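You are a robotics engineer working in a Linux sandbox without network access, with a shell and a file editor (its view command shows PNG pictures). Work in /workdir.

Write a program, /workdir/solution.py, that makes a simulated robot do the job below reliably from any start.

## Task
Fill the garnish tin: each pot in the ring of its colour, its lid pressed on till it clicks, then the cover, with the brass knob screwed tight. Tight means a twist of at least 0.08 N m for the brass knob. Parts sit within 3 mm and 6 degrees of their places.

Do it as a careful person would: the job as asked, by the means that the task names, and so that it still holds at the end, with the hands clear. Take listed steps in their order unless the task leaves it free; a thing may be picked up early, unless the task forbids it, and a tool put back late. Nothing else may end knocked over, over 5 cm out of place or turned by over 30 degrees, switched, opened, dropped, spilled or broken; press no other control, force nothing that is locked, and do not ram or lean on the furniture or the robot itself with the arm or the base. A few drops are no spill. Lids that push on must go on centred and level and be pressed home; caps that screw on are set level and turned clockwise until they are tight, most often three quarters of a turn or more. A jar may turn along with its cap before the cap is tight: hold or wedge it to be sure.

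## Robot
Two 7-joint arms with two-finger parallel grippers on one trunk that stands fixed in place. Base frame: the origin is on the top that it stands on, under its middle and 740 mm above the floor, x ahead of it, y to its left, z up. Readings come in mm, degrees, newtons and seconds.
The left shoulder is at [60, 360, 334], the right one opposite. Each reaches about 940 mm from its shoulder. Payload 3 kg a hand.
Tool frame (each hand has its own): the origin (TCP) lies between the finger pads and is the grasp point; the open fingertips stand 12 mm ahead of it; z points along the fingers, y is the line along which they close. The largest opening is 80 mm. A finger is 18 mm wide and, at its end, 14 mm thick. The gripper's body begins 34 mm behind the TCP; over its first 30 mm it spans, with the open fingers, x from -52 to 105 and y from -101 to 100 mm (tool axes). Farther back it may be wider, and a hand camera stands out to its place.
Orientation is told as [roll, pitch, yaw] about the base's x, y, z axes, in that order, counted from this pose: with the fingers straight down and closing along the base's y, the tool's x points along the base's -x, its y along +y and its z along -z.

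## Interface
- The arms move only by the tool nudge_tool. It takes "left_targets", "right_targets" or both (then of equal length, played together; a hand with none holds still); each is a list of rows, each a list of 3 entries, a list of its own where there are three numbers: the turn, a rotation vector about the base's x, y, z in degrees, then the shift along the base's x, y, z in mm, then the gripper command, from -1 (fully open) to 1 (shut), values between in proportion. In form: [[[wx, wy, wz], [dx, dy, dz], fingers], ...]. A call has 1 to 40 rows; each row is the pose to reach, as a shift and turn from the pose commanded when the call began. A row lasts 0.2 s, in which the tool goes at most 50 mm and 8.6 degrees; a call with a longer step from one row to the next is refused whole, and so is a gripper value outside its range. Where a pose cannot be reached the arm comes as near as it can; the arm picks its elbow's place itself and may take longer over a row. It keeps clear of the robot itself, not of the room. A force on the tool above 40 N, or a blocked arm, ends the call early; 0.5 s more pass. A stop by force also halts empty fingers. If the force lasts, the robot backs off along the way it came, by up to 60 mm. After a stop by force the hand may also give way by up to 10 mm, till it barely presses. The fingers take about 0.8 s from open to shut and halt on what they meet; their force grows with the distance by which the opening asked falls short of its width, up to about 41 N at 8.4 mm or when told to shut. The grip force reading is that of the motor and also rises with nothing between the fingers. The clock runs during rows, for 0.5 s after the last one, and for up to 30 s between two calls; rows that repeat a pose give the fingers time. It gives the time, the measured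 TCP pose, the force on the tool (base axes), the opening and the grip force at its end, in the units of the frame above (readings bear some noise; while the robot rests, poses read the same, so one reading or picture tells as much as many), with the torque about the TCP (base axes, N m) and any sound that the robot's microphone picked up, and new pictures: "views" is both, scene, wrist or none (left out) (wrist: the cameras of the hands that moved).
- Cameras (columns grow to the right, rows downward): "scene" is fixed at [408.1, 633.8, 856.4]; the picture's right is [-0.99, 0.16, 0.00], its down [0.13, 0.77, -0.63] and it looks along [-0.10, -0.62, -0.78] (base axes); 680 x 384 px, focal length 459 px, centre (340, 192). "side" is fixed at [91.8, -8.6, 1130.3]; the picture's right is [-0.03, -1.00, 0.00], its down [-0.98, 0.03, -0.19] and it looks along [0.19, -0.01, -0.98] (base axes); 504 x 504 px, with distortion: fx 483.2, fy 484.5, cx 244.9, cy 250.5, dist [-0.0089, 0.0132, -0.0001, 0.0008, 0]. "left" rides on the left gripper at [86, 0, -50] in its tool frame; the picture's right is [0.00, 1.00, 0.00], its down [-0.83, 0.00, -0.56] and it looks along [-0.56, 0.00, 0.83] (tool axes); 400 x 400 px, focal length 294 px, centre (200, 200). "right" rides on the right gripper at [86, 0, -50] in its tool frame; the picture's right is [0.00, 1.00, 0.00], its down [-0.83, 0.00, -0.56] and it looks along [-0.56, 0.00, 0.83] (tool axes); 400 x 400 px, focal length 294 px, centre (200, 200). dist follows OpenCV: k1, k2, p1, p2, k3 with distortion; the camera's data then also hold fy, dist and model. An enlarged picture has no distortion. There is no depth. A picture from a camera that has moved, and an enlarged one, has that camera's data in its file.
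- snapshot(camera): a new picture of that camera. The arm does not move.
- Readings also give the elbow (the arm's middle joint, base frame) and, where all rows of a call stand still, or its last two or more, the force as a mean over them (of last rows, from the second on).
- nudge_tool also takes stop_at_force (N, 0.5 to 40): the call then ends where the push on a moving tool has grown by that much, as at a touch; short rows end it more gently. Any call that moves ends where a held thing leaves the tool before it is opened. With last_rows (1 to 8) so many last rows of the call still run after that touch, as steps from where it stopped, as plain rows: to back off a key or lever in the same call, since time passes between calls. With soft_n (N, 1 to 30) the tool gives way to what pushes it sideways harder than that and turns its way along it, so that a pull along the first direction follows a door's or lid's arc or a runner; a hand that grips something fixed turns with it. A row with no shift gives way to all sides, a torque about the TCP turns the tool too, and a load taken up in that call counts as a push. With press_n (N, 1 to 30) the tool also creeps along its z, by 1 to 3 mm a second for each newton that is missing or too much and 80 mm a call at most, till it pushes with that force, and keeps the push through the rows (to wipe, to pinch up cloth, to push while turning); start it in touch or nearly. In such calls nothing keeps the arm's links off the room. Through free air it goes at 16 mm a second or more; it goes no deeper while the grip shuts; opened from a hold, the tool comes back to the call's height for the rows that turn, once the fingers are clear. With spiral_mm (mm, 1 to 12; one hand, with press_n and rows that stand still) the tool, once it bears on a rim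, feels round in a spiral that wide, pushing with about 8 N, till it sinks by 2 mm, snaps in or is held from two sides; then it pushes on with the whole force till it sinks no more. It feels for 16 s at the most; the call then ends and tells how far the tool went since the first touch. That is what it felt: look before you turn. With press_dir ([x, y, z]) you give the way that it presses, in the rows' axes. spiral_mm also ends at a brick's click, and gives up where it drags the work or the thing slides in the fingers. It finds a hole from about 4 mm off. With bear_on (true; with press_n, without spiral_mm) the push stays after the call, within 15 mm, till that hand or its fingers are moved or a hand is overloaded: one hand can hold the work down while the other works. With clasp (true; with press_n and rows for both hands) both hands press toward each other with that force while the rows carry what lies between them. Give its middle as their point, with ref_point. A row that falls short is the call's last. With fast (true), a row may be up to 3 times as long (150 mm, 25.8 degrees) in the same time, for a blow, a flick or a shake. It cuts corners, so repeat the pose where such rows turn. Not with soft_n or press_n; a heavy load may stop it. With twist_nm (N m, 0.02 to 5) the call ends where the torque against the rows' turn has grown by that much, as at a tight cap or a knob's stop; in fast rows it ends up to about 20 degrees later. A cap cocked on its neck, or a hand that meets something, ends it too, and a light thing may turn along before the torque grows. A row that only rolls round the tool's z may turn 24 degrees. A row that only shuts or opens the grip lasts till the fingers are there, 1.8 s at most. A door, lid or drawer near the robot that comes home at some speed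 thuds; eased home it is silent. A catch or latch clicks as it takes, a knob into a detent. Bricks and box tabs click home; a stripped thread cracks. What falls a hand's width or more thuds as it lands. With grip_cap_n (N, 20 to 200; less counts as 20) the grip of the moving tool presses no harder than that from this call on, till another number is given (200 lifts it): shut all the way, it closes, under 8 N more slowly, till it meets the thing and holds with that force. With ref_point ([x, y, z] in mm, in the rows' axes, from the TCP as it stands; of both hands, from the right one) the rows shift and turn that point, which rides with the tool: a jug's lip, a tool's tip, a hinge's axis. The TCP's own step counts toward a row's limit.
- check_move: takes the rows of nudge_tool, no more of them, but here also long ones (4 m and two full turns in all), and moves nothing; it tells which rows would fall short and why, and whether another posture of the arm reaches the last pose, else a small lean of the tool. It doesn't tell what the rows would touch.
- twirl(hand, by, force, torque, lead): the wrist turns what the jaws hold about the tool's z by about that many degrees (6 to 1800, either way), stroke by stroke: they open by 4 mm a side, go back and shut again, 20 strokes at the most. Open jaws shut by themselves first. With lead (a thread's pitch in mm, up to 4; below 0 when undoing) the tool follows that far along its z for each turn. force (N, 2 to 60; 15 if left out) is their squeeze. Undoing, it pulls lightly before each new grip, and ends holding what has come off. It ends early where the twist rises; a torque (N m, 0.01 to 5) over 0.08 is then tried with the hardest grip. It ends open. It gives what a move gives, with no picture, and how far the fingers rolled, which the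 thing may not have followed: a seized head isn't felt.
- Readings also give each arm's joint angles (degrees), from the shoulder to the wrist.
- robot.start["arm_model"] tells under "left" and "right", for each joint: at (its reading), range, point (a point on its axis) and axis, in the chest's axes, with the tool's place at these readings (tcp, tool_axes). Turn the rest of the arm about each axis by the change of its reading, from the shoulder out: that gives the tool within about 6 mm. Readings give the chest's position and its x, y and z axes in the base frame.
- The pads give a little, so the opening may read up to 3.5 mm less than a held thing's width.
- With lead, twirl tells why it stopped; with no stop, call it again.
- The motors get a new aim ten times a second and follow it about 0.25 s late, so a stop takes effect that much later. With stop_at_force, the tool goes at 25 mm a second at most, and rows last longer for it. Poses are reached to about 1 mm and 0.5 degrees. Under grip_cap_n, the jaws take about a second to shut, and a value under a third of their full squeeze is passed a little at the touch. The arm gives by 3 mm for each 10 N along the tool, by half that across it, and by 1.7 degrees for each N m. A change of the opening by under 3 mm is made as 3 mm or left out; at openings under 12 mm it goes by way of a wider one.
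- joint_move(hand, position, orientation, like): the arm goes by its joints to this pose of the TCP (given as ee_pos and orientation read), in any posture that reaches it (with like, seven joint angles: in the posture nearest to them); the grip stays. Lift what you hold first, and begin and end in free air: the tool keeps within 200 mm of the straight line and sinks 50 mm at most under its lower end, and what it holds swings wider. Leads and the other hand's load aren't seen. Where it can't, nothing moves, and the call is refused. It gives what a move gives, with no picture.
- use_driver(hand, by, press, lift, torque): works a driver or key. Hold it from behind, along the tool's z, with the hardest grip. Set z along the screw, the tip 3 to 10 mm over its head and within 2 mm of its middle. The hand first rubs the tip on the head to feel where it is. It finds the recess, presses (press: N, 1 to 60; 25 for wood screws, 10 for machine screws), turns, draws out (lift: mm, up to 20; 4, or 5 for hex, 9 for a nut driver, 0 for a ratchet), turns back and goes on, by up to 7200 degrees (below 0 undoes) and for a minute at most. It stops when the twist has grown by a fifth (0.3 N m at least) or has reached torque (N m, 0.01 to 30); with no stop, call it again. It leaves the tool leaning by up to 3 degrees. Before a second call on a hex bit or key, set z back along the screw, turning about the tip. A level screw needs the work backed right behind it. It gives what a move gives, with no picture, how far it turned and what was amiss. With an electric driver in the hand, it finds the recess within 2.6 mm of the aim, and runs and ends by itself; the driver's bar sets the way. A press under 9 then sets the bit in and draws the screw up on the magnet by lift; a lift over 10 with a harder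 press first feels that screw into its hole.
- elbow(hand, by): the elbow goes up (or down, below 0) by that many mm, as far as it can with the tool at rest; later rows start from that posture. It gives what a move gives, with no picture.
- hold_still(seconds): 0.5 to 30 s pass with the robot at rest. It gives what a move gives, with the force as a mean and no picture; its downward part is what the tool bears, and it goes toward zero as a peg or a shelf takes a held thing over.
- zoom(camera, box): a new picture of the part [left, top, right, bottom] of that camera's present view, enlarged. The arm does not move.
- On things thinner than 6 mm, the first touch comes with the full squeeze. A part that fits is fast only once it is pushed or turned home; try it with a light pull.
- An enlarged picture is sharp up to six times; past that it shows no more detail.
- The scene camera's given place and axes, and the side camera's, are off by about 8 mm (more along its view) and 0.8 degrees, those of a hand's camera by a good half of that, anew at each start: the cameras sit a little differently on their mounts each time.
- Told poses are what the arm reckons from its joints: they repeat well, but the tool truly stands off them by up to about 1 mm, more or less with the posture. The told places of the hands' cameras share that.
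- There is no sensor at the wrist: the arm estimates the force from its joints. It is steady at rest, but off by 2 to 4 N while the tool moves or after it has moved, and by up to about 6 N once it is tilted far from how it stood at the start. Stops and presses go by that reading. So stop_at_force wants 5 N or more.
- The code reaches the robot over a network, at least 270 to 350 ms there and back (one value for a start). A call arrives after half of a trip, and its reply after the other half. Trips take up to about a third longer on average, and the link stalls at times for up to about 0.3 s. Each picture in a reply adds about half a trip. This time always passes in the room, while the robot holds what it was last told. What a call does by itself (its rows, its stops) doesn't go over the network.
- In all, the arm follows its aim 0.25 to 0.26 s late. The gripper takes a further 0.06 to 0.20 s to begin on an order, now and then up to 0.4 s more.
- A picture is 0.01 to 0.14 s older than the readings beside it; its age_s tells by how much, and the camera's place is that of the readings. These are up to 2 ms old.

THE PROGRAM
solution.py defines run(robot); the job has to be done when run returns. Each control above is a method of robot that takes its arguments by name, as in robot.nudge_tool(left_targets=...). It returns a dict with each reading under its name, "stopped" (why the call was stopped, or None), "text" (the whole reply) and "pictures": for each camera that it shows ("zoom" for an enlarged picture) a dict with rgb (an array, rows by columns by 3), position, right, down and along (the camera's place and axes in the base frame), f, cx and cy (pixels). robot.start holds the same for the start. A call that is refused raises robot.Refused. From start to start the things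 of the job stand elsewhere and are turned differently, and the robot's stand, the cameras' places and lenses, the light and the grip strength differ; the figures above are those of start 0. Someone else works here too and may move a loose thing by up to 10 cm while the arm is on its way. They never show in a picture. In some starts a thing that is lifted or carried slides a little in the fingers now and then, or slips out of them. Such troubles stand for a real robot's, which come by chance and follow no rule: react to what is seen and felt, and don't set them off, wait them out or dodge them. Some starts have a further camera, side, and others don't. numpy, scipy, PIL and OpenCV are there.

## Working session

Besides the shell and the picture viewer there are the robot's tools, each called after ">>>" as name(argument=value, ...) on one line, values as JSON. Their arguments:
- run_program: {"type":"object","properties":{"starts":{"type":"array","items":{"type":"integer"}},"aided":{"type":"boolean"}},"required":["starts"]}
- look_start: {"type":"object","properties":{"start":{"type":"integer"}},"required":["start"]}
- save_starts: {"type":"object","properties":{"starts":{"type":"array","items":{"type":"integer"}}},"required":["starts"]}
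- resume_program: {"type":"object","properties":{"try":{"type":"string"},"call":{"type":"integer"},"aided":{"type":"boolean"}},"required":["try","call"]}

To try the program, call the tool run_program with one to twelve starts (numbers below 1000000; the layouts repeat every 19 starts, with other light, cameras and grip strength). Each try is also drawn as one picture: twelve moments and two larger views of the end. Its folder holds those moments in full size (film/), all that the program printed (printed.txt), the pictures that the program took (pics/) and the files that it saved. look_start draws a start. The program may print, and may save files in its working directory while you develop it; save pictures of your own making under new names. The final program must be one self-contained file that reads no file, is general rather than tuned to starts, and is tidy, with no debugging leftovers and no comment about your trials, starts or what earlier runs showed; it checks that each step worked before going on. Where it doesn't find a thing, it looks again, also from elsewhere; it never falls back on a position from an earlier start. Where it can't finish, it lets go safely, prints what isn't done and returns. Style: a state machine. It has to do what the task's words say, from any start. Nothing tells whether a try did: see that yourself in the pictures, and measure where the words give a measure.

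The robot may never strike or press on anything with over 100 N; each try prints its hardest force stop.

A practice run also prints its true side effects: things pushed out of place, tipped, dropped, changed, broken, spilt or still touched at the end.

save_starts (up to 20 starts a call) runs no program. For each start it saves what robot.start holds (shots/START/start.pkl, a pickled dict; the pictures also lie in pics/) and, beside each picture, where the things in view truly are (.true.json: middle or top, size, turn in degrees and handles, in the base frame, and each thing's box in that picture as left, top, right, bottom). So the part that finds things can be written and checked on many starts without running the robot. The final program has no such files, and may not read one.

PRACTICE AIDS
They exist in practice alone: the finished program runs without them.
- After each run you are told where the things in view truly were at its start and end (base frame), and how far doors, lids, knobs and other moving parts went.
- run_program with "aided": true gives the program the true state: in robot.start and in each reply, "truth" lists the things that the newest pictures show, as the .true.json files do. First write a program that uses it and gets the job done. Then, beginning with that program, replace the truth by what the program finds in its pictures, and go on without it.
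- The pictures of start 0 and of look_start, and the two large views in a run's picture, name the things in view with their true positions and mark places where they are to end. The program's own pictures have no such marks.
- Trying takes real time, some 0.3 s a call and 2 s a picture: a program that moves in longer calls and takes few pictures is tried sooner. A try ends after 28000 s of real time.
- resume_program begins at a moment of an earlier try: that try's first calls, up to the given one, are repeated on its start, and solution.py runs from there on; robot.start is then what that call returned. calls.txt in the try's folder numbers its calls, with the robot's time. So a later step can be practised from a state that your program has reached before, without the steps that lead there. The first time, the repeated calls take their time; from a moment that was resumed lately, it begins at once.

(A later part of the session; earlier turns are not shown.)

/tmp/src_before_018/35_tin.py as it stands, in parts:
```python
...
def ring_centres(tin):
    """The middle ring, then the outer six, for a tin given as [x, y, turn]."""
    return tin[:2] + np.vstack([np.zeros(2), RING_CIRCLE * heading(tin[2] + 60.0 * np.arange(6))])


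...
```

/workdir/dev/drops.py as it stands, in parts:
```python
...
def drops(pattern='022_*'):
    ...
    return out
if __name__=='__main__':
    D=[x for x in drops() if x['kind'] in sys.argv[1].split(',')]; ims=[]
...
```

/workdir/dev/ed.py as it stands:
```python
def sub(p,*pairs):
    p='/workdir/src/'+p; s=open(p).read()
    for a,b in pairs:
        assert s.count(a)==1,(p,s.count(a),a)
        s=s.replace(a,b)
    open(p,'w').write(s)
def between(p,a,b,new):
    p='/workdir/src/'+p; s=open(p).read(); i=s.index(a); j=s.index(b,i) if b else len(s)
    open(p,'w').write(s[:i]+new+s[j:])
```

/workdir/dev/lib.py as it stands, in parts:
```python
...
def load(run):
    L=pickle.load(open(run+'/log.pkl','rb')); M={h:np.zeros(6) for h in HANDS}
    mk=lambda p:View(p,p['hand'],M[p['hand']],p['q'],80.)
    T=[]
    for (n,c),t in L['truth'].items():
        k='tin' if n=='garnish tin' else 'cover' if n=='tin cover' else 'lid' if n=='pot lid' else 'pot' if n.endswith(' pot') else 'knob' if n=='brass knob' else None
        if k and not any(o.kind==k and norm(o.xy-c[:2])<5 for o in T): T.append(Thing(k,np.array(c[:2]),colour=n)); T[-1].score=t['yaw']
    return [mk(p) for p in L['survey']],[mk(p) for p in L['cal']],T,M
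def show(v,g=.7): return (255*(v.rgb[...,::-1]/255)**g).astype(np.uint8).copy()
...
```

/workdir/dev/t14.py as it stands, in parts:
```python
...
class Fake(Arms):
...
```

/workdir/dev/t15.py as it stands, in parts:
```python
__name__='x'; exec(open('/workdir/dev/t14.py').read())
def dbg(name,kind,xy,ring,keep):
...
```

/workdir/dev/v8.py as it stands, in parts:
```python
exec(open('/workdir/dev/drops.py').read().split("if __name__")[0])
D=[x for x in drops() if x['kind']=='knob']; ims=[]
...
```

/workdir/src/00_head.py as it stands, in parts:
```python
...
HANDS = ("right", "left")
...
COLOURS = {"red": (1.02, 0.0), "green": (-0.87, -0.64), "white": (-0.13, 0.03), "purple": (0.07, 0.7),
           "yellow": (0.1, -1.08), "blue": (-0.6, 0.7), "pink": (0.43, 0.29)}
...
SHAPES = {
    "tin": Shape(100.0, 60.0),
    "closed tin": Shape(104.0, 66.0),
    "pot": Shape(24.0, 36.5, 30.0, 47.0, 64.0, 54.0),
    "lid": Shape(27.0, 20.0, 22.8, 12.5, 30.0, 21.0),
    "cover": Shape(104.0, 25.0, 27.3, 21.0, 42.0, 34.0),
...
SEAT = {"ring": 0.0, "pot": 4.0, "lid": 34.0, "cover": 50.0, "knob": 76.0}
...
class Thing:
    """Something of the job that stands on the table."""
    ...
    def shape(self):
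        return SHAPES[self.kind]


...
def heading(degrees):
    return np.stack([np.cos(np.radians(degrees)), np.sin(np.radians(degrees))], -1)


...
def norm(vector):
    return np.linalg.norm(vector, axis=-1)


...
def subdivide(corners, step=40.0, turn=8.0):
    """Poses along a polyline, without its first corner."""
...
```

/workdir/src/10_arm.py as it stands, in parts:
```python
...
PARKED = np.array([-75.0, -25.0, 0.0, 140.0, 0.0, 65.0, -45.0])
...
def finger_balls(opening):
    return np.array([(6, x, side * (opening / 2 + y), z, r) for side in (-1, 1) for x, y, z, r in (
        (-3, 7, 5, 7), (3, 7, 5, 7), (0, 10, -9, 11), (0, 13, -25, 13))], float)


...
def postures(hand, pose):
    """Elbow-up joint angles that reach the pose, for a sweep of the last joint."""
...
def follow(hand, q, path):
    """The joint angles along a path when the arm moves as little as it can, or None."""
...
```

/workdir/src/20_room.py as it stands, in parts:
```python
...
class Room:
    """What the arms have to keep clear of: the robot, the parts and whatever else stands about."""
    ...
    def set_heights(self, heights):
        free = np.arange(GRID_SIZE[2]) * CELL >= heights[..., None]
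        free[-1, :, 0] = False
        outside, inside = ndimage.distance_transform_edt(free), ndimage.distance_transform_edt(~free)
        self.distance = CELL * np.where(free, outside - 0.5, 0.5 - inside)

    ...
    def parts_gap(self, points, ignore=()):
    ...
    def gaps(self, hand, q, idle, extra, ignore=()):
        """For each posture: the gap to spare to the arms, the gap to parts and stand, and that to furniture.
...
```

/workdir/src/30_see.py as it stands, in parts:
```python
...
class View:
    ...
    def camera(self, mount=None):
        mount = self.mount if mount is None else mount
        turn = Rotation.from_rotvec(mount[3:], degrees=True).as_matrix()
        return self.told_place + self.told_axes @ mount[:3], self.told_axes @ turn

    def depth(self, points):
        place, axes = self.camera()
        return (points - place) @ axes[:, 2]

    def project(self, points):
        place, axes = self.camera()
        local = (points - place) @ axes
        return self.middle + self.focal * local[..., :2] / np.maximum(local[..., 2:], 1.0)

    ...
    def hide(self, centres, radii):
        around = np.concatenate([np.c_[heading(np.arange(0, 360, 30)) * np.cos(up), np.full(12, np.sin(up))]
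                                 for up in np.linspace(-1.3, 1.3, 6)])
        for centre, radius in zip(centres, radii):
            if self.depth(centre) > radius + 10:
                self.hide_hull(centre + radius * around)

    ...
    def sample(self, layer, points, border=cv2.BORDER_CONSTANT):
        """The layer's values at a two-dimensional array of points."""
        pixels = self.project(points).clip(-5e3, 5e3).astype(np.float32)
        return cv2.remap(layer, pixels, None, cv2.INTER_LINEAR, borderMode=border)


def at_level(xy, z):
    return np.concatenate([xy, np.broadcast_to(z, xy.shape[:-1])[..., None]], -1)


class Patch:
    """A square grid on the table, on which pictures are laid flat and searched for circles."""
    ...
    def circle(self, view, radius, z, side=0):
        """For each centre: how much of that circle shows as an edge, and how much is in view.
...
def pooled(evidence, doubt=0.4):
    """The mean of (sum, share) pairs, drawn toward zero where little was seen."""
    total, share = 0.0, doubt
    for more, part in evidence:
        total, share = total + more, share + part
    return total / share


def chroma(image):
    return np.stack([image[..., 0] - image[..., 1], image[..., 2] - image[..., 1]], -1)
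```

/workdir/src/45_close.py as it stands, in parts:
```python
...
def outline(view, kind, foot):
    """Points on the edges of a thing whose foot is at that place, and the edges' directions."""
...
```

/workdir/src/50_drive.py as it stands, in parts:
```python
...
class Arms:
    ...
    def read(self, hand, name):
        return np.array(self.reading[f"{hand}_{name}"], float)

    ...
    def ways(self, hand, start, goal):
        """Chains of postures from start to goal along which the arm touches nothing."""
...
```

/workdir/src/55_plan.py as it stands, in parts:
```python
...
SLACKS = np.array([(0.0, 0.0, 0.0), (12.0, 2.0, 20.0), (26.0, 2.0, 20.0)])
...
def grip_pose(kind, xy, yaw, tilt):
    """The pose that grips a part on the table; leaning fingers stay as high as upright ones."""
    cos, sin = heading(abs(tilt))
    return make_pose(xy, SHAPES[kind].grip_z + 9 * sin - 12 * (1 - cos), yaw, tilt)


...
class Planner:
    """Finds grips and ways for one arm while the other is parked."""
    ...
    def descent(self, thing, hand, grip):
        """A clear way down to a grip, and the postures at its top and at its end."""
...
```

View /workdir/view/a.png

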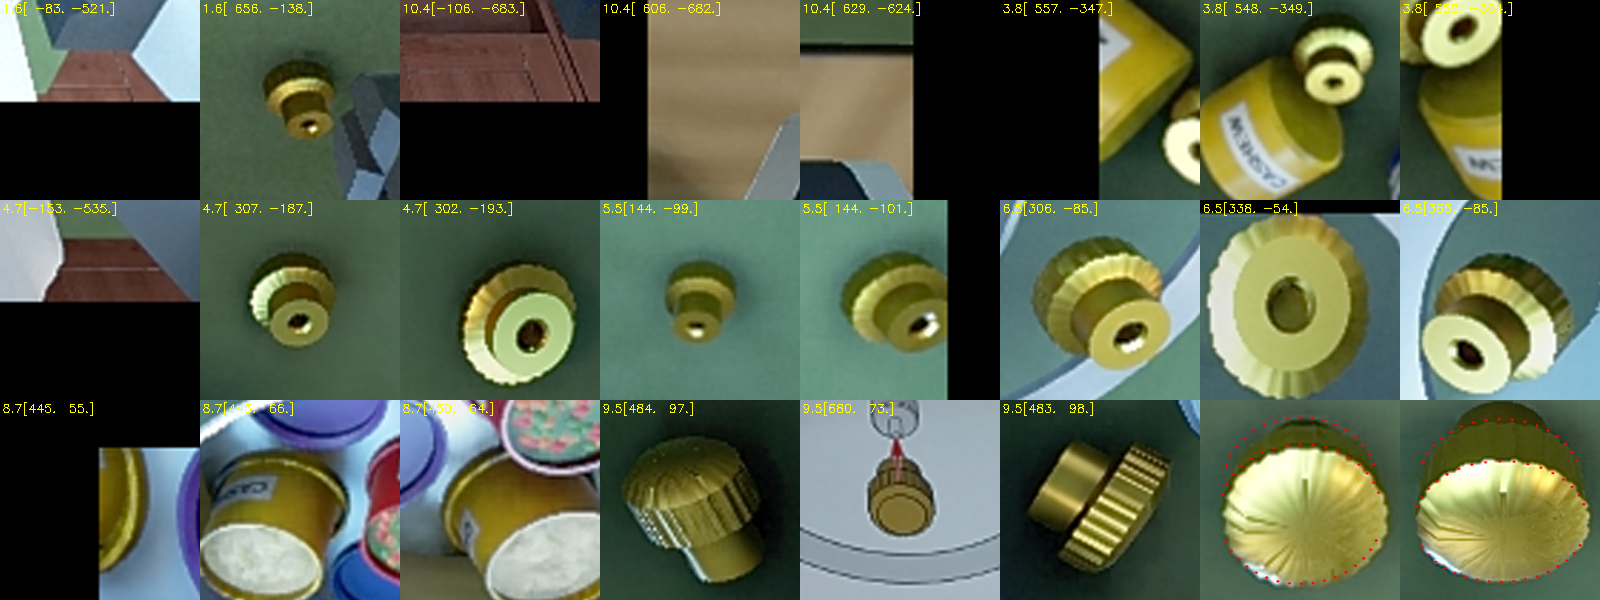

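```bash
cd /workdir; cat > src/47_fallen.py <<'E'

# ---------------------------------------------------------------------------- fallen parts

# Each kind as cylinders about its axis: radius, and the heights of both ends over the foot.
BODIES = {"pot": [(24.0, 1.0, 36.5)], "lid": [(27.0, 1.0, 9.0), (6.8, 10.0, 20.0)],
          "cover": [(104.3, 0.0, 13.5), (88.8, 13.0, 13.0), (11.0, 13.0, 24.3)],
          "knob": [(9.5, 0.0, 11.0), (15.0, 14.0, 22.5)]}
BRASS = (0.15, -0.75)
SEARCH_RADIUS = 140.0


def unit(vectors):
    return vectors / (norm(vectors)[..., None] + 1e-9)


def lowest_point(kind, axes):
    """How far below its foot a thing with that axis reaches."""
    up, out = axes[..., 2], norm(axes[..., :2])
    ends = [(radius, z) for radius, *heights in BODIES[kind] for z in heights]
    return np.max([radius * out - z * up for radius, z in ends + [(0.0, SHAPES[kind].height)]], 0)


def likeness(view, thing):
    """For each pixel: how much it looks like that thing; of a lid only the dark stem shows."""
    if thing.kind == "lid":
        size = view.focal / 220.0
        dip = cv2.GaussianBlur(view.green, (0, 0), 11 * size) - cv2.GaussianBlur(view.green, (0, 0), 2 * size)
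        return np.clip(2 * dip, 0, 1) * view.open
    hue = cv2.GaussianBlur(chroma(view.image), (0, 0), 1.0)
    shade = np.array(BRASS if thing.kind == "knob" else COLOURS.get(thing.colour, COLOURS["white"]))
    nearest = shade * np.clip(hue @ shade / (shade @ shade), 0.8, 1.5)[..., None]
    return np.exp(-0.5 * (norm(hue - nearest) / 0.2) ** 2).astype(np.float32) * view.open


def body_match(view, layers, kind, feet, axes):
    """For each placing of a thing: how well each cylinder's outline lies along edges, and how much is in view."""
    place, frame = view.camera()
    feet, axes = ((feet - place) @ frame).astype(np.float32), (axes @ frame).astype(np.float32)
    level = -(feet * axes).sum(1, keepdims=True)
    toward = -feet - level * axes
    across = norm(toward)[:, None] + 1e-6
    u = toward / across
    basis = np.stack([feet, axes, u, np.cross(axes, u)], 2)
    cos, sin = heading(np.arange(11.25, 360, 22.5)).T.astype(np.float32)
    matches = []
    for radius, low, high in BODIES[kind]:
        graze = np.minimum(radius / across, 1)
        side = np.sqrt(1 - graze ** 2) * np.repeat(np.float32([-1, 1]), 4)
        along = np.tile(np.linspace(low, high, 9, dtype=np.float32)[1::2], 2)
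        points = np.zeros((len(feet), 4, 40), np.float32)
        points[:, 0], points[:, 1] = 1, np.r_[np.full(16, low), np.full(16, high), along]
        points[:, 2:, :32] = radius * np.tile([cos, sin], 2)
        points[:, 2, 32:], points[:, 3, 32:] = radius * graze, radius * side
        steps = np.zeros((4, 40), np.float32)
        steps[2:, :32], steps[1, 32:] = radius * np.pi / 8 * np.tile([-sin, cos], 2), (high - low) / 4
        shows = np.hstack([(level < low) | (cos > graze), (level > high) | (cos > graze), side != 0])
        (x, y, z), (dx, dy, dz) = np.moveaxis(basis @ points, 1, 0), np.moveaxis(basis @ steps, 1, 0)
        z = np.maximum(z, 20)
        x, y = x / z, y / z
        dx, dy = dx - x * dz, dy - y * dz
        length = np.hypot(dx, dy) + 1e-6
        column, row = (np.float32(view.focal) * w + np.float32(c) for w, c in zip((x, y), view.middle))
        seen = cv2.remap(layers, column, row, cv2.INTER_LINEAR)
        response = (seen[..., 0] * (dy * dy - dx * dx) - seen[..., 1] * 2 * dx * dy) / length
        total = (length * shows).sum(1)
        matches.append([(response * shows).sum(1) / total, (seen[..., 2] * length * shows).sum(1) / total])
    return np.moveaxis(matches, 1, 0)


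def find_fallen(views, thing, others, random):
    """The foot and axis of a thing that may lie any way round near its last place, and how well it shows."""
    kind, count = thing.kind, 30000
    radius, low, high = BODIES[kind][-1]
    likes = [cv2.GaussianBlur(likeness(view, thing), (0, 0), radius / 3) for view in views]

    def cue(hearts):
        points = hearts.reshape(-1, 50, 3)
        return pooled((view.sample(like, points), view.sample(view.open, points))
                      for view, like in zip(views, likes)).ravel()

    def score(hearts, axes, blur):
        feet = hearts - (low + high) / 2 * axes
        fit = pooled(body_match(view, cv2.GaussianBlur(view.edges, (0, 0), blur), kind, feet, axes)
                     for view in views).mean(0)
        free = np.all([norm(hearts - other) > 1.5 * radius for other in others], 0)
        return fit * np.sqrt(1 + blur) * (0.5 + cue(hearts)) * free * (feet[:, 2] > lowest_point(kind, axes) - 2)

    hearts = at_level(thing.xy + SEARCH_RADIUS * random.uniform(-1, 1, (10 * count, 2)), random.uniform(5, 90, 10 * count))
    weight = cue(hearts) ** 3 + 1e-3
    hearts = hearts[random.choice(len(hearts), count, p=weight / weight.sum())]
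    axes = unit(random.normal(0, 1, (count, 3)))
    rest = lowest_point(kind, axes) + (low + high) / 2 * axes[:, 2]
    hearts[:, 2] = np.where(np.arange(count) % 3, np.maximum(hearts[:, 2], rest), rest)
    for keep, blur, spread in ((1500, 3.5, 4.0), (1000, 3.0, 3.0), (600, 2.5, 2.5), (400, 2.0, 2.0), (200, 1.5, 1.5), (100, 1.0, 1.0), (50, 0.7, 0.6), (50, 0.5, 0.4), (50, 0.5, 0.2)):
        best = np.argsort(-score(hearts, axes, blur))[:keep]
        stir = spread * random.normal(0, 1, (2, 12, keep, 3))
        stir[:, 0] = 0
        axes = unit(axes[best] + stir[1] / max(BODIES[kind][0][0], 15)).reshape(-1, 3)
        axes[-keep:] *= -1
        hearts = (hearts[best] + stir[0]).reshape(-1, 3)
    scores = score(hearts, axes, 0.5)
    best = scores.argmax()
    return hearts[best] - (low + high) / 2 * axes[best], axes[best], scores[best]
E
cat > dev/t40.py <<'E'
exec(open('/workdir/dev/drops.py').read().split("if __name__")[0])
def draw(v,kind,foot,axis,size=200,half=60):
    c=v.project(foot+axis*SHAPES[kind].height/2); half=170 if kind=='cover' else half; k=size/(2*half); A=np.array([[k,0,size/2-k*c[0]],[0,k,size/2-k*c[1]]])
    im=cv2.warpAffine(show(v,.6),A,(size,size),flags=cv2.INTER_CUBIC); u=unit(np.cross(axis,[.3,.5,.1])); w=np.cross(axis,u)
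    for r,*zs in BODIES[kind]:
        for z,col in zip(zs,((255,255,0),(0,0,255))):
            for p in v.project(foot+z*axis+r*heading(np.arange(0,360,15))@[u,w])@A[:,:2].T+A[:,2]: cv2.circle(im,tuple(np.round(p*16).clip(-9e3,9e3).astype(int).tolist()),12,col,-1,cv2.LINE_AA,4)
    return im
def case(x):
    vs=[d['mk']() for d in x['V']]; kind=x['kind']; h=sum(BODIES[kind][-1][1:])/2
    others=[np.r_[xy,h] for k,xy,c in x['things'] if k==kind]
    if kind in('pot','lid'): others+=[np.r_[p,SEAT[kind]+h] for p,s in zip(ring_centres(x['tin']),x['shown']) if s in(kind,'lid')]
    others+=[np.array(o['t']['centre'])+[0,0,(5*np.cos(np.radians(o['t']['tilt'])) if kind=='lid' else 0)] for o in x['before'] if o['kind']==kind and o['t']]
    return vs,Thing(kind,x['at'],x['colour']),others
if __name__=='__main__':
    D=[x for x in drops() if x['kind'] in sys.argv[1].split(',') or x['name'] in sys.argv[1].split(',')]; ims=[]; bad=0
    for x in D:
        vs,th,others=case(x); t0=time.time(); t=x['t']
        foot,axis,s=find_fallen(vs,th,others,np.random.default_rng(int(os.environ.get('SEED',0))))
        c=foot+axis*{'pot':18,'lid':10,'cover':18,'knob':13}[th.kind]; lean=np.degrees(np.arccos(axis[2]))
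        e=norm(c-t['centre']) if t else -1; bad+=e>3.5
        print(f"{x['name']:5}{th.colour:7}{x['where']:6} s{s:.2f} err {e:.1f} lean {lean:.0f}/{t['tilt'] if t else '?'} {time.time()-t0:.1f}s",c.round(),'BAD'*int(e>3.5),flush=True)
        vs.sort(key=lambda v:norm(v.project(c)-[200,180]))
        im=draw(vs[0],th.kind,foot,axis); cv2.putText(im,x['name'],(2,12),0,.45,(0,255,255)); ims.append(im)
    while len(ims)%8: ims.append(ims[0]*0)
    cv2.imwrite('/workdir/view/'+os.environ.get('OUT','a')+'.png',np.vstack([np.hstack(ims[i:i+8]) for i in range(0,len(ims),8)])); print('bad',bad)
E
export OMP_NUM_THREADS=1 OPENBLAS_NUM_THREADS=1; (OUT=b python3 dev/t40.py lid,knob,cover > /tmp/l.txt 2>&1 &  python3 dev/t40.py pot; wait); cat /tmp/l.txt
```

```text
1.0  blue   tin    s0.32 err 2.4 lean 91/90 0.9s [299. 119.  27.] 
1.1  purple tin    s0.45 err 1.4 lean 89/90 0.7s [410. 129.  28.] 
1.2  green  tin    s0.33 err 1.3 lean 92/90 0.7s [475. 129.  25.] 
1.3  pink   table  s0.66 err 2.0 lean 89/90 0.7s [ 367. -297.   25.] 
10.0 white  tin    s0.61 err 1.5 lean 91/90 0.8s [350. -67.  28.] 
10.1 purple tin    s0.33 err 2.0 lean 0/0 0.8s [401. -81.  26.] 
3.0  purple tin    s0.64 err -1.0 lean 174/? 0.8s [339.  84.  21.] 
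3.1  pink   tin    s0.51 err 0.6 lean 99/81 0.7s [313. 156.  32.] 
3.2  white  tin    s0.78 err 2.0 lean 180/0 0.7s [296.  41.  30.] 
3.3  green  table  s0.69 err 3.2 lean 1/180 0.7s [ 414. -205.   16.] 
3.4  yellow table  s0.55 err 1.9 lean 91/90 0.8s [ 556. -351.   25.] 
3.5  blue   table  s0.28 err 1.9 lean 1/0 0.8s [ 601. -283.   20.] 
4.0  pink   tin    s0.61 err 1.9 lean 178/0 0.8s [402. -40.  60.] 
4.1  blue   tin    s0.25 err 107.4 lean 160/0 0.8s [355.   0.  25.] BAD
4.2  purple tin    s0.24 err 177.4 lean 141/78 0.8s [505.  24.  31.] BAD
4.3  green  table  s0.70 err 2.3 lean 179/180 0.8s [ 308. -367.   17.] 
4.4  white  table  s0.89 err 2.1 lean 180/0 0.8s [ 496. -277.   20.] 
8.0  blue   tin    s0.47 err 2.8 lean 1/180 0.8s [321.  83.  25.] 
8.1  pink   tin    s0.56 err 1.1 lean 94/93 0.8s [333.  17.  33.] 
8.2  white  tin    s0.68 err 1.9 lean 143/36 0.8s [317.  50.  62.] 
8.3  purple table  s0.74 err 0.9 lean 90/90 0.7s [ 608. -307.   25.] 
8.4  green  table  s0.44 err 2.6 lean 1/180 0.8s [ 407. -357.   16.] 
bad 2
1.4         table  s0.55 err 1.0 lean 0/0 1.3s [116. 123.   9.] 
1.5         table  s0.28 err 220.2 lean 117/152 1.2s [285.  44.  84.] BAD
1.6         table  s0.18 err -1.0 lean 52/? 1.2s [ 541. -179.   98.] 
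10.2        table  s0.33 err 155.0 lean 138/180 1.1s [348. 289.  83.] BAD
10.3        table  s0.47 err 3.8 lean 41/47 0.6s [ 146. -209.   24.] BAD
10.4        table  s0.19 err -1.0 lean 51/? 1.2s [ 532. -588.   64.] 
3.6         table  s0.28 err 229.6 lean 138/180 1.2s [ 513. -111.   30.] BAD
3.7         table  s0.61 err 1.1 lean 16/15 1.2s [ 406. -194.   41.] 
3.8         table  s0.48 err -1.0 lean 174/? 1.2s [ 524. -336.   15.] 
4.5         table  s0.43 err 2.2 lean 2/0 1.2s [264. -93.   8.] 
4.6         table  s0.49 err 2.4 lean 1/0 1.2s [212. 152.   8.] 
4.7         table  s0.54 err -1.0 lean 178/? 1.1s [ 309. -186.   13.] 
5.0         tin    s0.38 err 106.1 lean 1/4 1.1s [470. -83.  33.] BAD
5.1         tin    s0.40 err 1.1 lean 1/0 1.1s [ 317. -119.   69.] 
5.2         tin    s0.43 err 1.1 lean 15/14 1.1s [ 459. -162.   47.] 
5.3         tin    s0.40 err 106.1 lean 2/25 1.1s [470. -83.  34.] BAD
5.4         tin    s0.65 err 1.3 lean 21/20 1.5s [ 348. -241.   53.] 
5.5         tin    s0.16 err -1.0 lean 132/? 1.1s [405. -60.  26.] 
6.0         tin    s0.42 err 90.3 lean 1/16 1.1s [438.  92.  34.] BAD
6.1         tin    s0.48 err 141.2 lean 5/29 1.1s [438.  91.  34.] BAD
6.2         tin    s0.42 err 89.8 lean 9/79 1.0s [383. 128.  34.] BAD
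6.3         tin    s0.42 err 76.6 lean 3/28 1.0s [438.  91.  34.] BAD
6.4         tin    s0.66 err 0.6 lean 8/8 1.5s [382.  -5.  73.] 
6.5         tin    s0.58 err -1.0 lean 174/? 1.0s [343. -58.  75.] 
8.5         table  s0.62 err 2.2 lean 1/0 0.5s [271. 293.   8.] 
8.6         table  s0.32 err 80.0 lean 172/180 1.0s [337. -86.  11.] BAD
8.7         table  s0.35 err -1.0 lean 139/? 1.1s [441.  57.  21.] 
9.0         tin    s0.40 err 93.9 lean 3/30 1.0s [460.  -6.  33.] BAD
9.1         tin    s0.45 err 154.9 lean 146/0 1.1s [392.  77.  73.] BAD
9.2         tin    s0.34 err 182.6 lean 141/180 1.0s [587. -34.  35.] BAD
9.3         tin    s0.45 err 104.1 lean 2/66 1.1s [460.  -6.  34.] BAD
9.4         tin    s0.45 err 2.9 lean 8/6 1.5s [425. -46.  72.] 
9.5         tin    s0.20 err -1.0 lean 56/? 1.0s [481.  97.  18.] 
bad 15
```

```bash
cd /workdir; python3 - <<'E'
exec(open('dev/ed.py').read())
between('47_fallen.py','def find_fallen',None,'''def hide_outline(view, kind, foot):
    """Leave the edges of a known thing out of the view."""
    points, tangents = outline(view, kind, foot)
    half = 0.075 * norm(points[:, :2] - foot[:2])[:, None] * tangents
    if view.depth(foot) > 60:
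        dashes = view.project(np.stack([points - half, points + half], 1))
        cv2.polylines(view.open, dashes.astype(np.int32), False, 0, 4)
        vars(view).pop("edges", None)


def roughness(views, foot, axis):
    """How grainy the top of a pot with that foot and axis looks, over the pictures' noise, and how well it shows."""
    u = unit(np.cross(axis, [0.3, 0.5, 0.1]))
    disc = foot + 35.0 * axis + Patch(np.zeros(2), 11.0, 1.0).xy @ [u, np.cross(axis, u)]
    found = []
    for view in views:
        detail = norm(cv2.GaussianBlur(view.image, (0, 0), 0.8) - cv2.GaussianBlur(view.image, (0, 0), 1.8))
        facing = max(unit(view.camera()[0] - disc[11, 11]) @ axis - 0.25, 0) * view.sample(view.open, disc).mean()
        grain = np.median(view.sample(detail, disc)) / np.percentile(detail, 25)
        found.append((facing * np.log(grain + 0.1), facing))
    return np.sum(found, 0)


def find_fallen(views, thing, room, random):
    """The foot and axis of a thing that may lie any way round near its last place, and how well it shows."""
    kind, count = thing.kind, 150000
    radius, low, high = BODIES[kind][-1]
    likes = [cv2.GaussianBlur(likeness(view, thing), (0, 0), radius / 3) for view in views]
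    reach = np.hypot(thing.shape.radius, (low + high) / 2)

    def cue(hearts):
        return pooled((view.sample(like, hearts.reshape(-1, 100, 3)), view.sample(view.open, hearts.reshape(-1, 100, 3)))
                      for view, like in zip(views, likes)).ravel()

    def rest(axes):
        return lowest_point(kind, axes) + (low + high) / 2 * axes[:, 2]

    def score(hearts, axes, blur):
        layers = [cv2.GaussianBlur(view.edges, (0, 0), blur) for view in views]
        fits = [pooled(body_match(view, layer, kind, some - (low + high) / 2 * axis, axis)
                       for view, layer in zip(views, layers)).mean(0)
                for some, axis in zip(np.array_split(hearts, 30), np.array_split(axes, 30))]
        over = hearts[:, 2] - rest(axes)
        borne = (over > -3) & ((over < 3) | (room.parts_gap(hearts) < reach))
        return np.concatenate(fits) * (CUE0[kind] + cue(hearts)) * borne

    hearts = at_level(thing.xy + SEARCH_RADIUS * random.uniform(-1, 1, (5 * count, 2)), random.uniform(5, 90, 5 * count))
    weight = (cue(hearts) ** 3 + 0.003) * ((hearts[:, 2] < 30) | (room.parts_gap(hearts) < reach))
    hearts = hearts[random.choice(len(hearts), count, p=weight / weight.sum())]
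    axes = unit(random.normal(0, 1, (count, 3)))
    hearts[:, 2] = np.where(room.parts_gap(hearts) < reach, np.maximum(hearts[:, 2], rest(axes)), rest(axes))
    for keep, blur in ((3000, 3.0), (2000, 2.5), (1000, 2.0), (600, 1.5), (400, 1.2), (200, 0.9), (100, 0.6), (100, 0.4), (100, 0.3)):
        order = np.argsort(-score(hearts, axes, blur))
        niches = np.c_[hearts / (2.5 * blur), axes * 4 / blur].round()[order]
        best = order[np.sort(np.unique(niches, axis=0, return_index=True)[1])]
        best = np.resize(best, keep)
        stir = blur * random.normal(0, 1, (2, 16, keep, 3))
        stir[:, 0] = 0
        axes = unit(axes[best] + stir[1] / max(BODIES[kind][0][0], 15)).reshape(-1, 3)
        axes[-keep:] *= -1
        hearts = (hearts[best] + stir[0]).reshape(-1, 3)
    scores = score(hearts, axes, 0.3)
    best = scores.argmax()
    return hearts[best] - (low + high) / 2 * axes[best], axes[best], scores[best]
CUE0={'pot':.3,'lid':.8,'knob':.3,'cover':1.}
''')
s=open('dev/t40.py').read(); i=s.index('def case'); j=s.index("if __name__=='__main__':\n    D=")
s=s[:i]+'''def case(x):
    vs=[d['mk']() for d in x['V']]; kind=x['kind']; room=Room(); room.things=[Thing(*t) for t in x['things']]
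    for v in vs:
        for t in room.things: hide_outline(v,t.kind,np.r_[t.xy,0])
        for p,s in zip(ring_centres(x['tin']),x['shown']):
            for k in ('ring','pot','lid')[:('ring','pot','lid').index(s)+1]: hide_outline(v,k,np.r_[p,SEAT[k]])
        for o in x['before']:
            if o['t'] and o['kind']=='lid'==kind and o['name'] in SOL: 
                f,a=SOL[o['name']]; v.hide((f+15*a)[None],[9.])
    room.things+=[Thing(o['kind'],np.array(o['t']['centre'][:2])) for o in x['before'] if o['t']]
    return vs,Thing(kind,x['at'],x['colour']),room
SOL={}
'''+s[j:]
s=s.replace("        vs.sort(","        SOL[x['name']]=(foot,axis)\n        vs.sort(").replace("'BAD'*int(e>3.5),","*([roughness(vs,foot,axis),roughness(vs,foot+37.5*axis,-axis)] if th.kind=='pot' else []),'BAD'*int(e>4),").replace("bad+=e>3.5","bad+=e>4")
open('dev/t40.py','w').write(s)
E
export OMP_NUM_THREADS=1 OPENBLAS_NUM_THREADS=1; (OUT=b python3 dev/t40.py lid,knob,cover > /tmp/l.txt 2>&1 &  python3 dev/t40.py pot; wait); cat /tmp/l.txt
```

```text
1.0  blue   tin    s0.41 err 25.3 lean 91/90 3.0s [324. 114.  29.] [0. 0.] [0.06 0.04] BAD
1.1  purple tin    s0.51 err 28.3 lean 65/90 3.0s [403. 131.  56.] [0.41 0.43] [0. 0.] BAD
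1.2  green  tin    s0.35 err 159.3 lean 136/90 3.1s [354.  28.  38.] [0. 0.] [0. 0.] BAD
1.3  pink   table  s0.47 err 1.5 lean 91/90 3.1s [ 366. -296.   25.] [0. 0.] [0.54 0.58] 
10.0 white  tin    s0.69 err 20.4 lean 145/90 3.1s [366. -73.  40.] [0. 0.] [2.65 1.61] BAD
10.1 purple tin    s0.26 err 23.4 lean 71/0 3.1s [422. -75.  36.] [0.59 0.31] [0. 0.] BAD
3.0  purple tin    s0.55 err -1.0 lean 55/? 3.2s [413. 110.  27.] [0. 0.] [0. 0.] 
3.1  pink   tin    s0.63 err 0.4 lean 98/81 3.1s [312. 156.  32.] [0. 0.] [0.16 0.07] 
3.2  white  tin    s2.01 err 2.7 lean 6/0 3.1s [298.  41.  30.] [3.38 1.95] [0. 0.] 
3.3  green  table  s0.50 err 3.6 lean 2/180 3.1s [ 414. -205.   15.] [0.51 2.6 ] [0. 0.] 
3.4  yellow table  s0.37 err 2.0 lean 91/90 3.1s [ 556. -351.   25.] [0. 0.] [0.16 0.12] 
3.5  blue   table  s0.15 err 89.9 lean 88/0 3.1s [ 552. -358.   25.] [0. 0.] [0.01 0.  ] BAD
4.0  pink   tin    s1.10 err 3.5 lean 4/0 2.9s [402. -40.  61.] [2.03 1.22] [0. 0.] 
4.1  blue   tin    s0.24 err 118.8 lean 119/0 3.1s [469.   8.  34.] [0. 0.] [0. 0.] BAD
4.2  purple tin    s0.52 err 66.4 lean 178/78 3.0s [403. -41.  60.] [0. 0.] [1.09 0.62] BAD
4.3  green  table  s0.53 err 4.6 lean 3/180 3.2s [ 308. -366.   15.] [0.55 1.97] [0. 0.] BAD
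4.4  white  table  s0.68 err 1.1 lean 1/0 3.1s [ 496. -277.   19.] [4.65 2.58] [0. 0.] 
8.0  blue   tin    s0.32 err 1.7 lean 180/180 3.0s [321.  82.  27.] [0. 0.] [0.3  1.94] 
8.1  pink   tin    s0.57 err 1.5 lean 84/93 3.1s [332.  17.  34.] [0.2  0.36] [0. 0.] 
8.2  white  tin    s2.24 err 2.0 lean 39/36 3.1s [318.  51.  60.] [1.59 1.  ] [0. 0.] 
8.3  purple table  s0.52 err 2.0 lean 90/90 3.1s [ 609. -309.   25.] [0.69 0.47] [0. 0.] 
8.4  green  table  s0.29 err 1.1 lean 179/180 3.2s [ 407. -356.   18.] [0. 0.] [0.04 2.05] 
bad 9
1.4         table  s0.77 err 241.8 lean 140/0 4.6s [309. 267.  21.] BAD
1.5         table  s0.53 err 300.8 lean 141/152 4.4s [382.  79.  63.] BAD
1.6         table  s0.07 err -1.0 lean 66/? 4.3s [ 377. -283.   34.] 
10.2        table  s0.40 err 188.8 lean 38/180 4.5s [329.  25.  77.] BAD
10.3        table  s0.52 err 3.0 lean 41/47 2.6s [ 146. -209.   25.] 
10.4        table  s0.07 err -1.0 lean 44/? 4.3s [ 524. -588.   19.] 
3.6         table  s0.42 err 171.8 lean 145/180 4.3s [ 377. -151.   12.] BAD
3.7         table  s0.66 err 1.1 lean 16/15 4.6s [ 406. -194.   41.] 
3.8         table  s0.34 err -1.0 lean 174/? 4.5s [ 524. -336.   14.] 
4.5         table  s0.72 err 220.3 lean 2/0 4.5s [  68. -196.    8.] BAD
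4.6         table  s0.55 err 2.2 lean 0/0 4.4s [213. 152.   9.] 
4.7         table  s0.39 err -1.0 lean 179/? 4.5s [ 309. -187.   13.] 
5.0         tin    s0.50 err 107.2 lean 140/4 4.1s [471. -83.  34.] BAD
5.1         tin    s0.65 err 4.2 lean 7/0 4.0s [ 315. -120.   66.] BAD
5.2         tin    s0.67 err 104.9 lean 6/14 3.9s [ 370. -109.   51.] BAD
5.3         tin    s0.37 err 93.4 lean 111/25 4.0s [444. -65.  44.] BAD
5.4         tin    s0.78 err 1.6 lean 21/20 5.7s [ 348. -241.   52.] 
5.5         tin    s0.23 err -1.0 lean 24/? 3.7s [400. -60.  23.] 
6.0         tin    s0.47 err 92.8 lean 155/16 3.8s [440.  93.  33.] BAD
6.1         tin    s0.56 err 1.9 lean 21/29 3.8s [320.  19.  61.] 
6.2         tin    s0.50 err 49.6 lean 11/79 3.6s [360.  52.  55.] BAD
6.3         tin    s0.66 err 6.1 lean 165/28 3.4s [364. 111.  56.] BAD
6.4         tin    s1.17 err 1.7 lean 9/8 5.6s [383.  -6.  74.] 
6.5         tin    s0.26 err -1.0 lean 163/? 3.8s [343. -57.  75.] 
8.5         table  s0.67 err 2.7 lean 1/0 2.7s [271. 293.   8.] 
8.6         table  s0.86 err 78.7 lean 171/180 4.5s [335. -84.  14.] BAD
8.7         table  s0.39 err -1.0 lean 52/? 4.4s [439.  68.  24.] 
9.0         tin    s0.45 err 118.4 lean 62/30 4.0s [381. -67.  33.] BAD
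9.1         tin    s0.48 err 117.6 lean 2/0 4.2s [460.  -6.  33.] BAD
9.2         tin    s0.49 err 201.0 lean 58/180 4.3s [348. -27.  36.] BAD
9.3         tin    s0.40 err 0.3 lean 63/66 4.4s [407. -95.  33.] 
9.4         tin    s1.50 err 1.6 lean 5/6 6.2s [423. -45.  74.] 
9.5         tin    s0.17 err -1.0 lean 57/? 4.1s [482.  95.  17.] 
bad 16
```

```bash
cd /workdir; python3 - <<'E'
exec(open('dev/ed.py').read())
sub('47_fallen.py',
('''    likes = [cv2.GaussianBlur(likeness(view, thing), (0, 0), radius / 3) for view in views]
''','''    likes = [cv2.GaussianBlur(np.dstack([likeness(view, thing), view.open]), (0, 0), radius / 3) for view in views]
'''),
('''        return pooled((view.sample(like, hearts.reshape(-1, 100, 3)), view.sample(view.open, hearts.reshape(-1, 100, 3)))
                      for view, like in zip(views, likes)).ravel()
''','''        return pooled((view.sample(like, hearts.reshape(-1, 100, 3)).reshape(-1, 2).T
                       for view, like in zip(views, likes)), 1.0)
'''),
('''        fits = [pooled(body_match(view, layer, kind, some - (low + high) / 2 * axis, axis)
                       for view, layer in zip(views, layers)).mean(0)
''','''        fits = [pooled((body_match(view, layer, kind, some - (low + high) / 2 * axis, axis)
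                       for view, layer in zip(views, layers)), 1.5).mean(0)
'''),
('''        vars(view).pop("edges", None)
''','''        vars(view).pop("edges", None)
    if kind == "lid":
        view.hide([foot + [0.0, 0.0, 15.0]], [9.0])
'''))
E
export OMP_NUM_THREADS=1 OPENBLAS_NUM_THREADS=1; (OUT=b python3 dev/t40.py lid,knob,cover > /tmp/l.txt 2>&1 &  python3 dev/t40.py pot; wait); cat /tmp/l.txt
```

```text
1.0  blue   tin    s0.15 err 1.0 lean 90/90 3.1s [300. 121.  27.] [0. 0.] [0.25 0.17] 
1.1  purple tin    s0.23 err 1.3 lean 90/90 3.0s [408. 129.  28.] [0. 0.] [0.29 0.2 ] 
1.2  green  tin    s0.18 err 1.3 lean 92/90 3.0s [475. 129.  24.] [0. 0.] [0.29 0.08] 
1.3  pink   table  s0.34 err 1.9 lean 93/90 3.0s [ 367. -297.   24.] [0.41 0.45] [0. 0.] 
10.0 white  tin    s0.32 err 1.6 lean 90/90 3.0s [350. -67.  27.] [0.06 0.03] [0.22 0.05] 
10.1 purple tin    s0.14 err 1.4 lean 2/0 2.9s [401. -82.  27.] [3.59 1.67] [0. 0.] 
3.0  purple tin    s0.29 err -1.0 lean 2/? 3.0s [340.  85.  19.] [0.35 1.97] [0. 0.] 
3.1  pink   tin    s0.25 err 0.7 lean 99/81 3.0s [313. 156.  32.] [0. 0.] [0.18 0.08] 
3.2  white  tin    s0.39 err 1.1 lean 0/0 3.1s [296.  41.  29.] [3.37 1.96] [0. 0.] 
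3.3  green  table  s0.37 err 2.5 lean 179/180 3.0s [ 414. -205.   16.] [0. 0.] [0.54 2.59] 
3.4  yellow table  s0.28 err 1.8 lean 89/90 3.0s [ 557. -353.   24.] [0.16 0.12] [0. 0.] 
3.5  blue   table  s0.12 err 90.1 lean 89/0 3.2s [ 552. -359.   24.] [0. 0.] [0.04 0.02] BAD
4.0  pink   tin    s0.26 err 2.0 lean 178/0 2.9s [403. -41.  60.] [0. 0.] [1.97 1.17] 
4.1  blue   tin    s0.09 err 64.0 lean 177/0 3.1s [402. -40.  57.] [0. 0.] [1.86 1.03] BAD
4.2  purple tin    s0.15 err 0.7 lean 101/78 3.1s [345. -55.  30.] [0. 0.] [0.38 0.09] 
4.3  green  table  s0.37 err 3.3 lean 2/180 3.2s [ 308. -367.   16.] [0.62 1.99] [0. 0.] 
4.4  white  table  s0.49 err 2.1 lean 179/0 3.2s [ 496. -278.   20.] [0. 0.] [4.65 2.59] 
8.0  blue   tin    s0.23 err 2.8 lean 0/180 3.1s [321.  83.  25.] [0.31 1.94] [0. 0.] 
8.1  pink   tin    s0.31 err 2.1 lean 96/93 3.0s [334.  17.  34.] [0. 0.] [0.2  0.36] 
8.2  white  tin    s0.33 err 1.8 lean 39/36 3.0s [318.  51.  60.] [1.6 1. ] [0. 0.] 
8.3  purple table  s0.38 err 0.8 lean 90/90 3.0s [ 609. -307.   25.] [0. 0.] [0.68 0.47] 
8.4  green  table  s0.21 err 1.2 lean 178/180 3.1s [ 407. -357.   17.] [0. 0.] [0.05 2.07] 
bad 2
1.4         table  s0.45 err 1.4 lean 1/0 4.6s [116. 123.   9.] 
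1.5         table  s0.23 err 1.4 lean 150/152 4.4s [ 173. -132.   13.] 
1.6         table  s0.06 err -1.0 lean 66/? 4.3s [ 377. -282.   34.] 
10.2        table  s0.27 err 2.6 lean 176/180 4.6s [259. 185.  12.] 
10.3        table  s0.33 err 3.5 lean 41/47 2.6s [ 146. -209.   24.] 
10.4        table  s0.05 err -1.0 lean 53/? 4.4s [ 288. -589.   14.] 
3.6         table  s0.23 err 2.7 lean 177/180 4.4s [ 416. -316.   12.] 
3.7         table  s0.50 err 1.2 lean 16/15 4.5s [ 406. -193.   41.] 
3.8         table  s0.23 err -1.0 lean 175/? 4.5s [ 524. -336.   14.] 
4.5         table  s0.38 err 2.0 lean 3/0 4.7s [264. -93.   8.] 
4.6         table  s0.41 err 2.5 lean 1/0 4.7s [213. 152.   8.] 
4.7         table  s0.29 err -1.0 lean 178/? 4.6s [ 309. -187.   13.] 
5.0         tin    s0.25 err 0.9 lean 0/4 4.2s [ 369. -112.   52.] 
5.1         tin    s0.31 err 0.8 lean 2/0 4.1s [ 317. -119.   69.] 
5.2         tin    s0.31 err 1.4 lean 18/14 4.0s [ 459. -162.   47.] 
5.3         tin    s0.22 err 2.0 lean 23/25 4.2s [ 378. -130.   58.] 
5.4         tin    s0.56 err 1.4 lean 20/20 5.8s [ 348. -241.   52.] 
5.5         tin    s0.07 err -1.0 lean 129/? 4.0s [406. -58.  23.] 
6.0         tin    s0.20 err 0.6 lean 16/16 3.9s [361.  51.  57.] 
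6.1         tin    s0.24 err 0.7 lean 31/29 3.9s [319.  19.  59.] 
6.2         tin    s0.21 err 158.1 lean 123/79 4.0s [549. 105.  21.] BAD
6.3         tin    s0.24 err 76.3 lean 172/28 4.1s [438.  91.  34.] BAD
6.4         tin    s0.49 err 0.3 lean 8/8 5.9s [382.  -5.  73.] 
6.5         tin    s0.19 err -1.0 lean 162/? 4.0s [343. -57.  75.] 
8.5         table  s0.41 err 2.5 lean 2/0 2.7s [271. 293.   8.] 
8.6         table  s0.33 err 1.7 lean 177/180 4.4s [ 262. -111.   12.] 
8.7         table  s0.10 err -1.0 lean 60/? 4.4s [442.  69.  17.] 
9.0         tin    s0.28 err 1.6 lean 30/30 4.0s [388.  49.  55.] 
9.1         tin    s0.22 err 7.8 lean 7/0 4.1s [365. -73.  42.] BAD
9.2         tin    s0.23 err 179.4 lean 43/180 4.1s [579. -37.  28.] BAD
9.3         tin    s0.22 err 1.2 lean 64/66 4.0s [407. -94.  34.] 
9.4         tin    s0.48 err 0.8 lean 6/6 6.0s [425. -46.  75.] 
9.5         tin    s0.13 err -1.0 lean 57/? 3.9s [482.  96.  17.] 
bad 4
```

```bash
cd /workdir; cat > dev/t41.py <<'E'
exec(open('/workdir/dev/t14.py').read().split("def sim")[0])
tin,F,rings,H,b=pickle.load(open('/workdir/runs/020_start57/world331.pkl','rb'))
room=Room(); room.set_heights(H); room.bare=b; room.things=[Thing('tin',tin[:2])]+[Thing(*f) for f in F]; P=Planner(room); A=Fake(room)
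th=[t for t in room.things if t.kind=='pot'][0]; print(th.xy)
L=[]
for hand in HANDS:
  for tilt in (-34,-24,-12,0,12,24,34,44,54):
    for yaw in range(0,360,15):
        p=grip_pose('pot',th.xy,yaw,tilt); q=postures(hand,p)
        if len(q):
            g=room.gaps(hand,q,PARKED,finger_balls(64.),[th]); g=g[(g[:,1]>2)&(g[:,2]>-16)]
            if len(g): L.append((g[:,0].max(),hand,tilt,yaw))
L.sort(reverse=True); P.slack=SLACKS[1]
for g,hand,tilt,yaw in L[:22]:
    p=grip_pose('pot',th.xy,yaw,tilt); c,hi,lo=P.descent(th,hand,p); s=''
    if c is not None:
        tr=follow(hand,hi,subdivide(c,10.)); s=f"hover {c[0][:3].round()} gaps {room.gaps(hand,np.vstack([hi,tr]),PARKED,finger_balls(64.),[th])[:,0].round()} way {next(A.ways(hand,PARKED,hi),None) is not None}"
    print(round(g,1),hand,tilt,yaw,s)
E
python3 dev/t41.py
```

```text
[  70.83 -229.73]
0.1 left -34 270 
0.1 left -34 255 
0.1 left -34 240 hover [  71. -230.  110.] gaps [ 6.  6.  7.  6.  3.  1.  0. -0. -0.  0.] way False
-4.4 right 54 60 hover [  76. -170.  110.] gaps [64. 57. 49. 43. 36. 30. 23. 15.  6.  3. -0. -2. -4.] way True
-4.4 left 54 60 hover [ 111. -229.  110.] gaps [26. 23. 20. 17. 15. 13.  9.  6.  3. -0. -2. -4.] way False
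-4.9 right 54 75 hover [  71. -230.  110.] gaps [16. 16. 17. 14. 10.  5.  2. -1. -3. -5.] way True
-4.9 right 54 90 hover [  71. -230.  110.] gaps [17. 17. 18. 14. 10.  5.  2. -1. -3. -5.] way True
-7.0 left -34 285 
-7.1 left -34 225 hover [  70. -200.  110.] gaps [25. 21. 16. 12.  7.  2. -3. -5. -6. -7. -7.] way False
-7.6 right 54 45 hover [  76. -170.  110.] gaps [55. 48. 41. 34. 27. 21. 15.  6. -3. -5. -6. -7. -8.] way True
-7.6 left 54 45 hover [  70. -200.  110.] gaps [25. 20. 16. 12.  9.  4. -3. -5. -6. -7. -8.] way False
-8.6 left -24 225 hover [  70. -200.  110.] gaps [ 23.  16.  10.   5.  -1.  -6. -10. -10. -10. -10.  -9.] way True
-8.6 right -24 225 
-9.5 left -24 240 hover [  71. -230.  110.] gaps [  7.   3.  -1.  -4.  -7.  -8.  -9. -10. -10. -10.] way True
-9.5 right -24 240 
-10.4 left -24 255 hover [  71. -230.  110.] gaps [  6.   2.  -2.  -5.  -7.  -9. -10. -11. -11. -10.] way True
-10.4 right -24 255 
-10.6 left -24 270 hover [  71. -230.  110.] gaps [  6.   2.  -2.  -5.  -8.  -9. -10. -11. -11. -11.] way True
-10.6 right -24 270 
-12.1 left -24 285 
-12.1 right -24 285 
-14.9 left 44 30 
```

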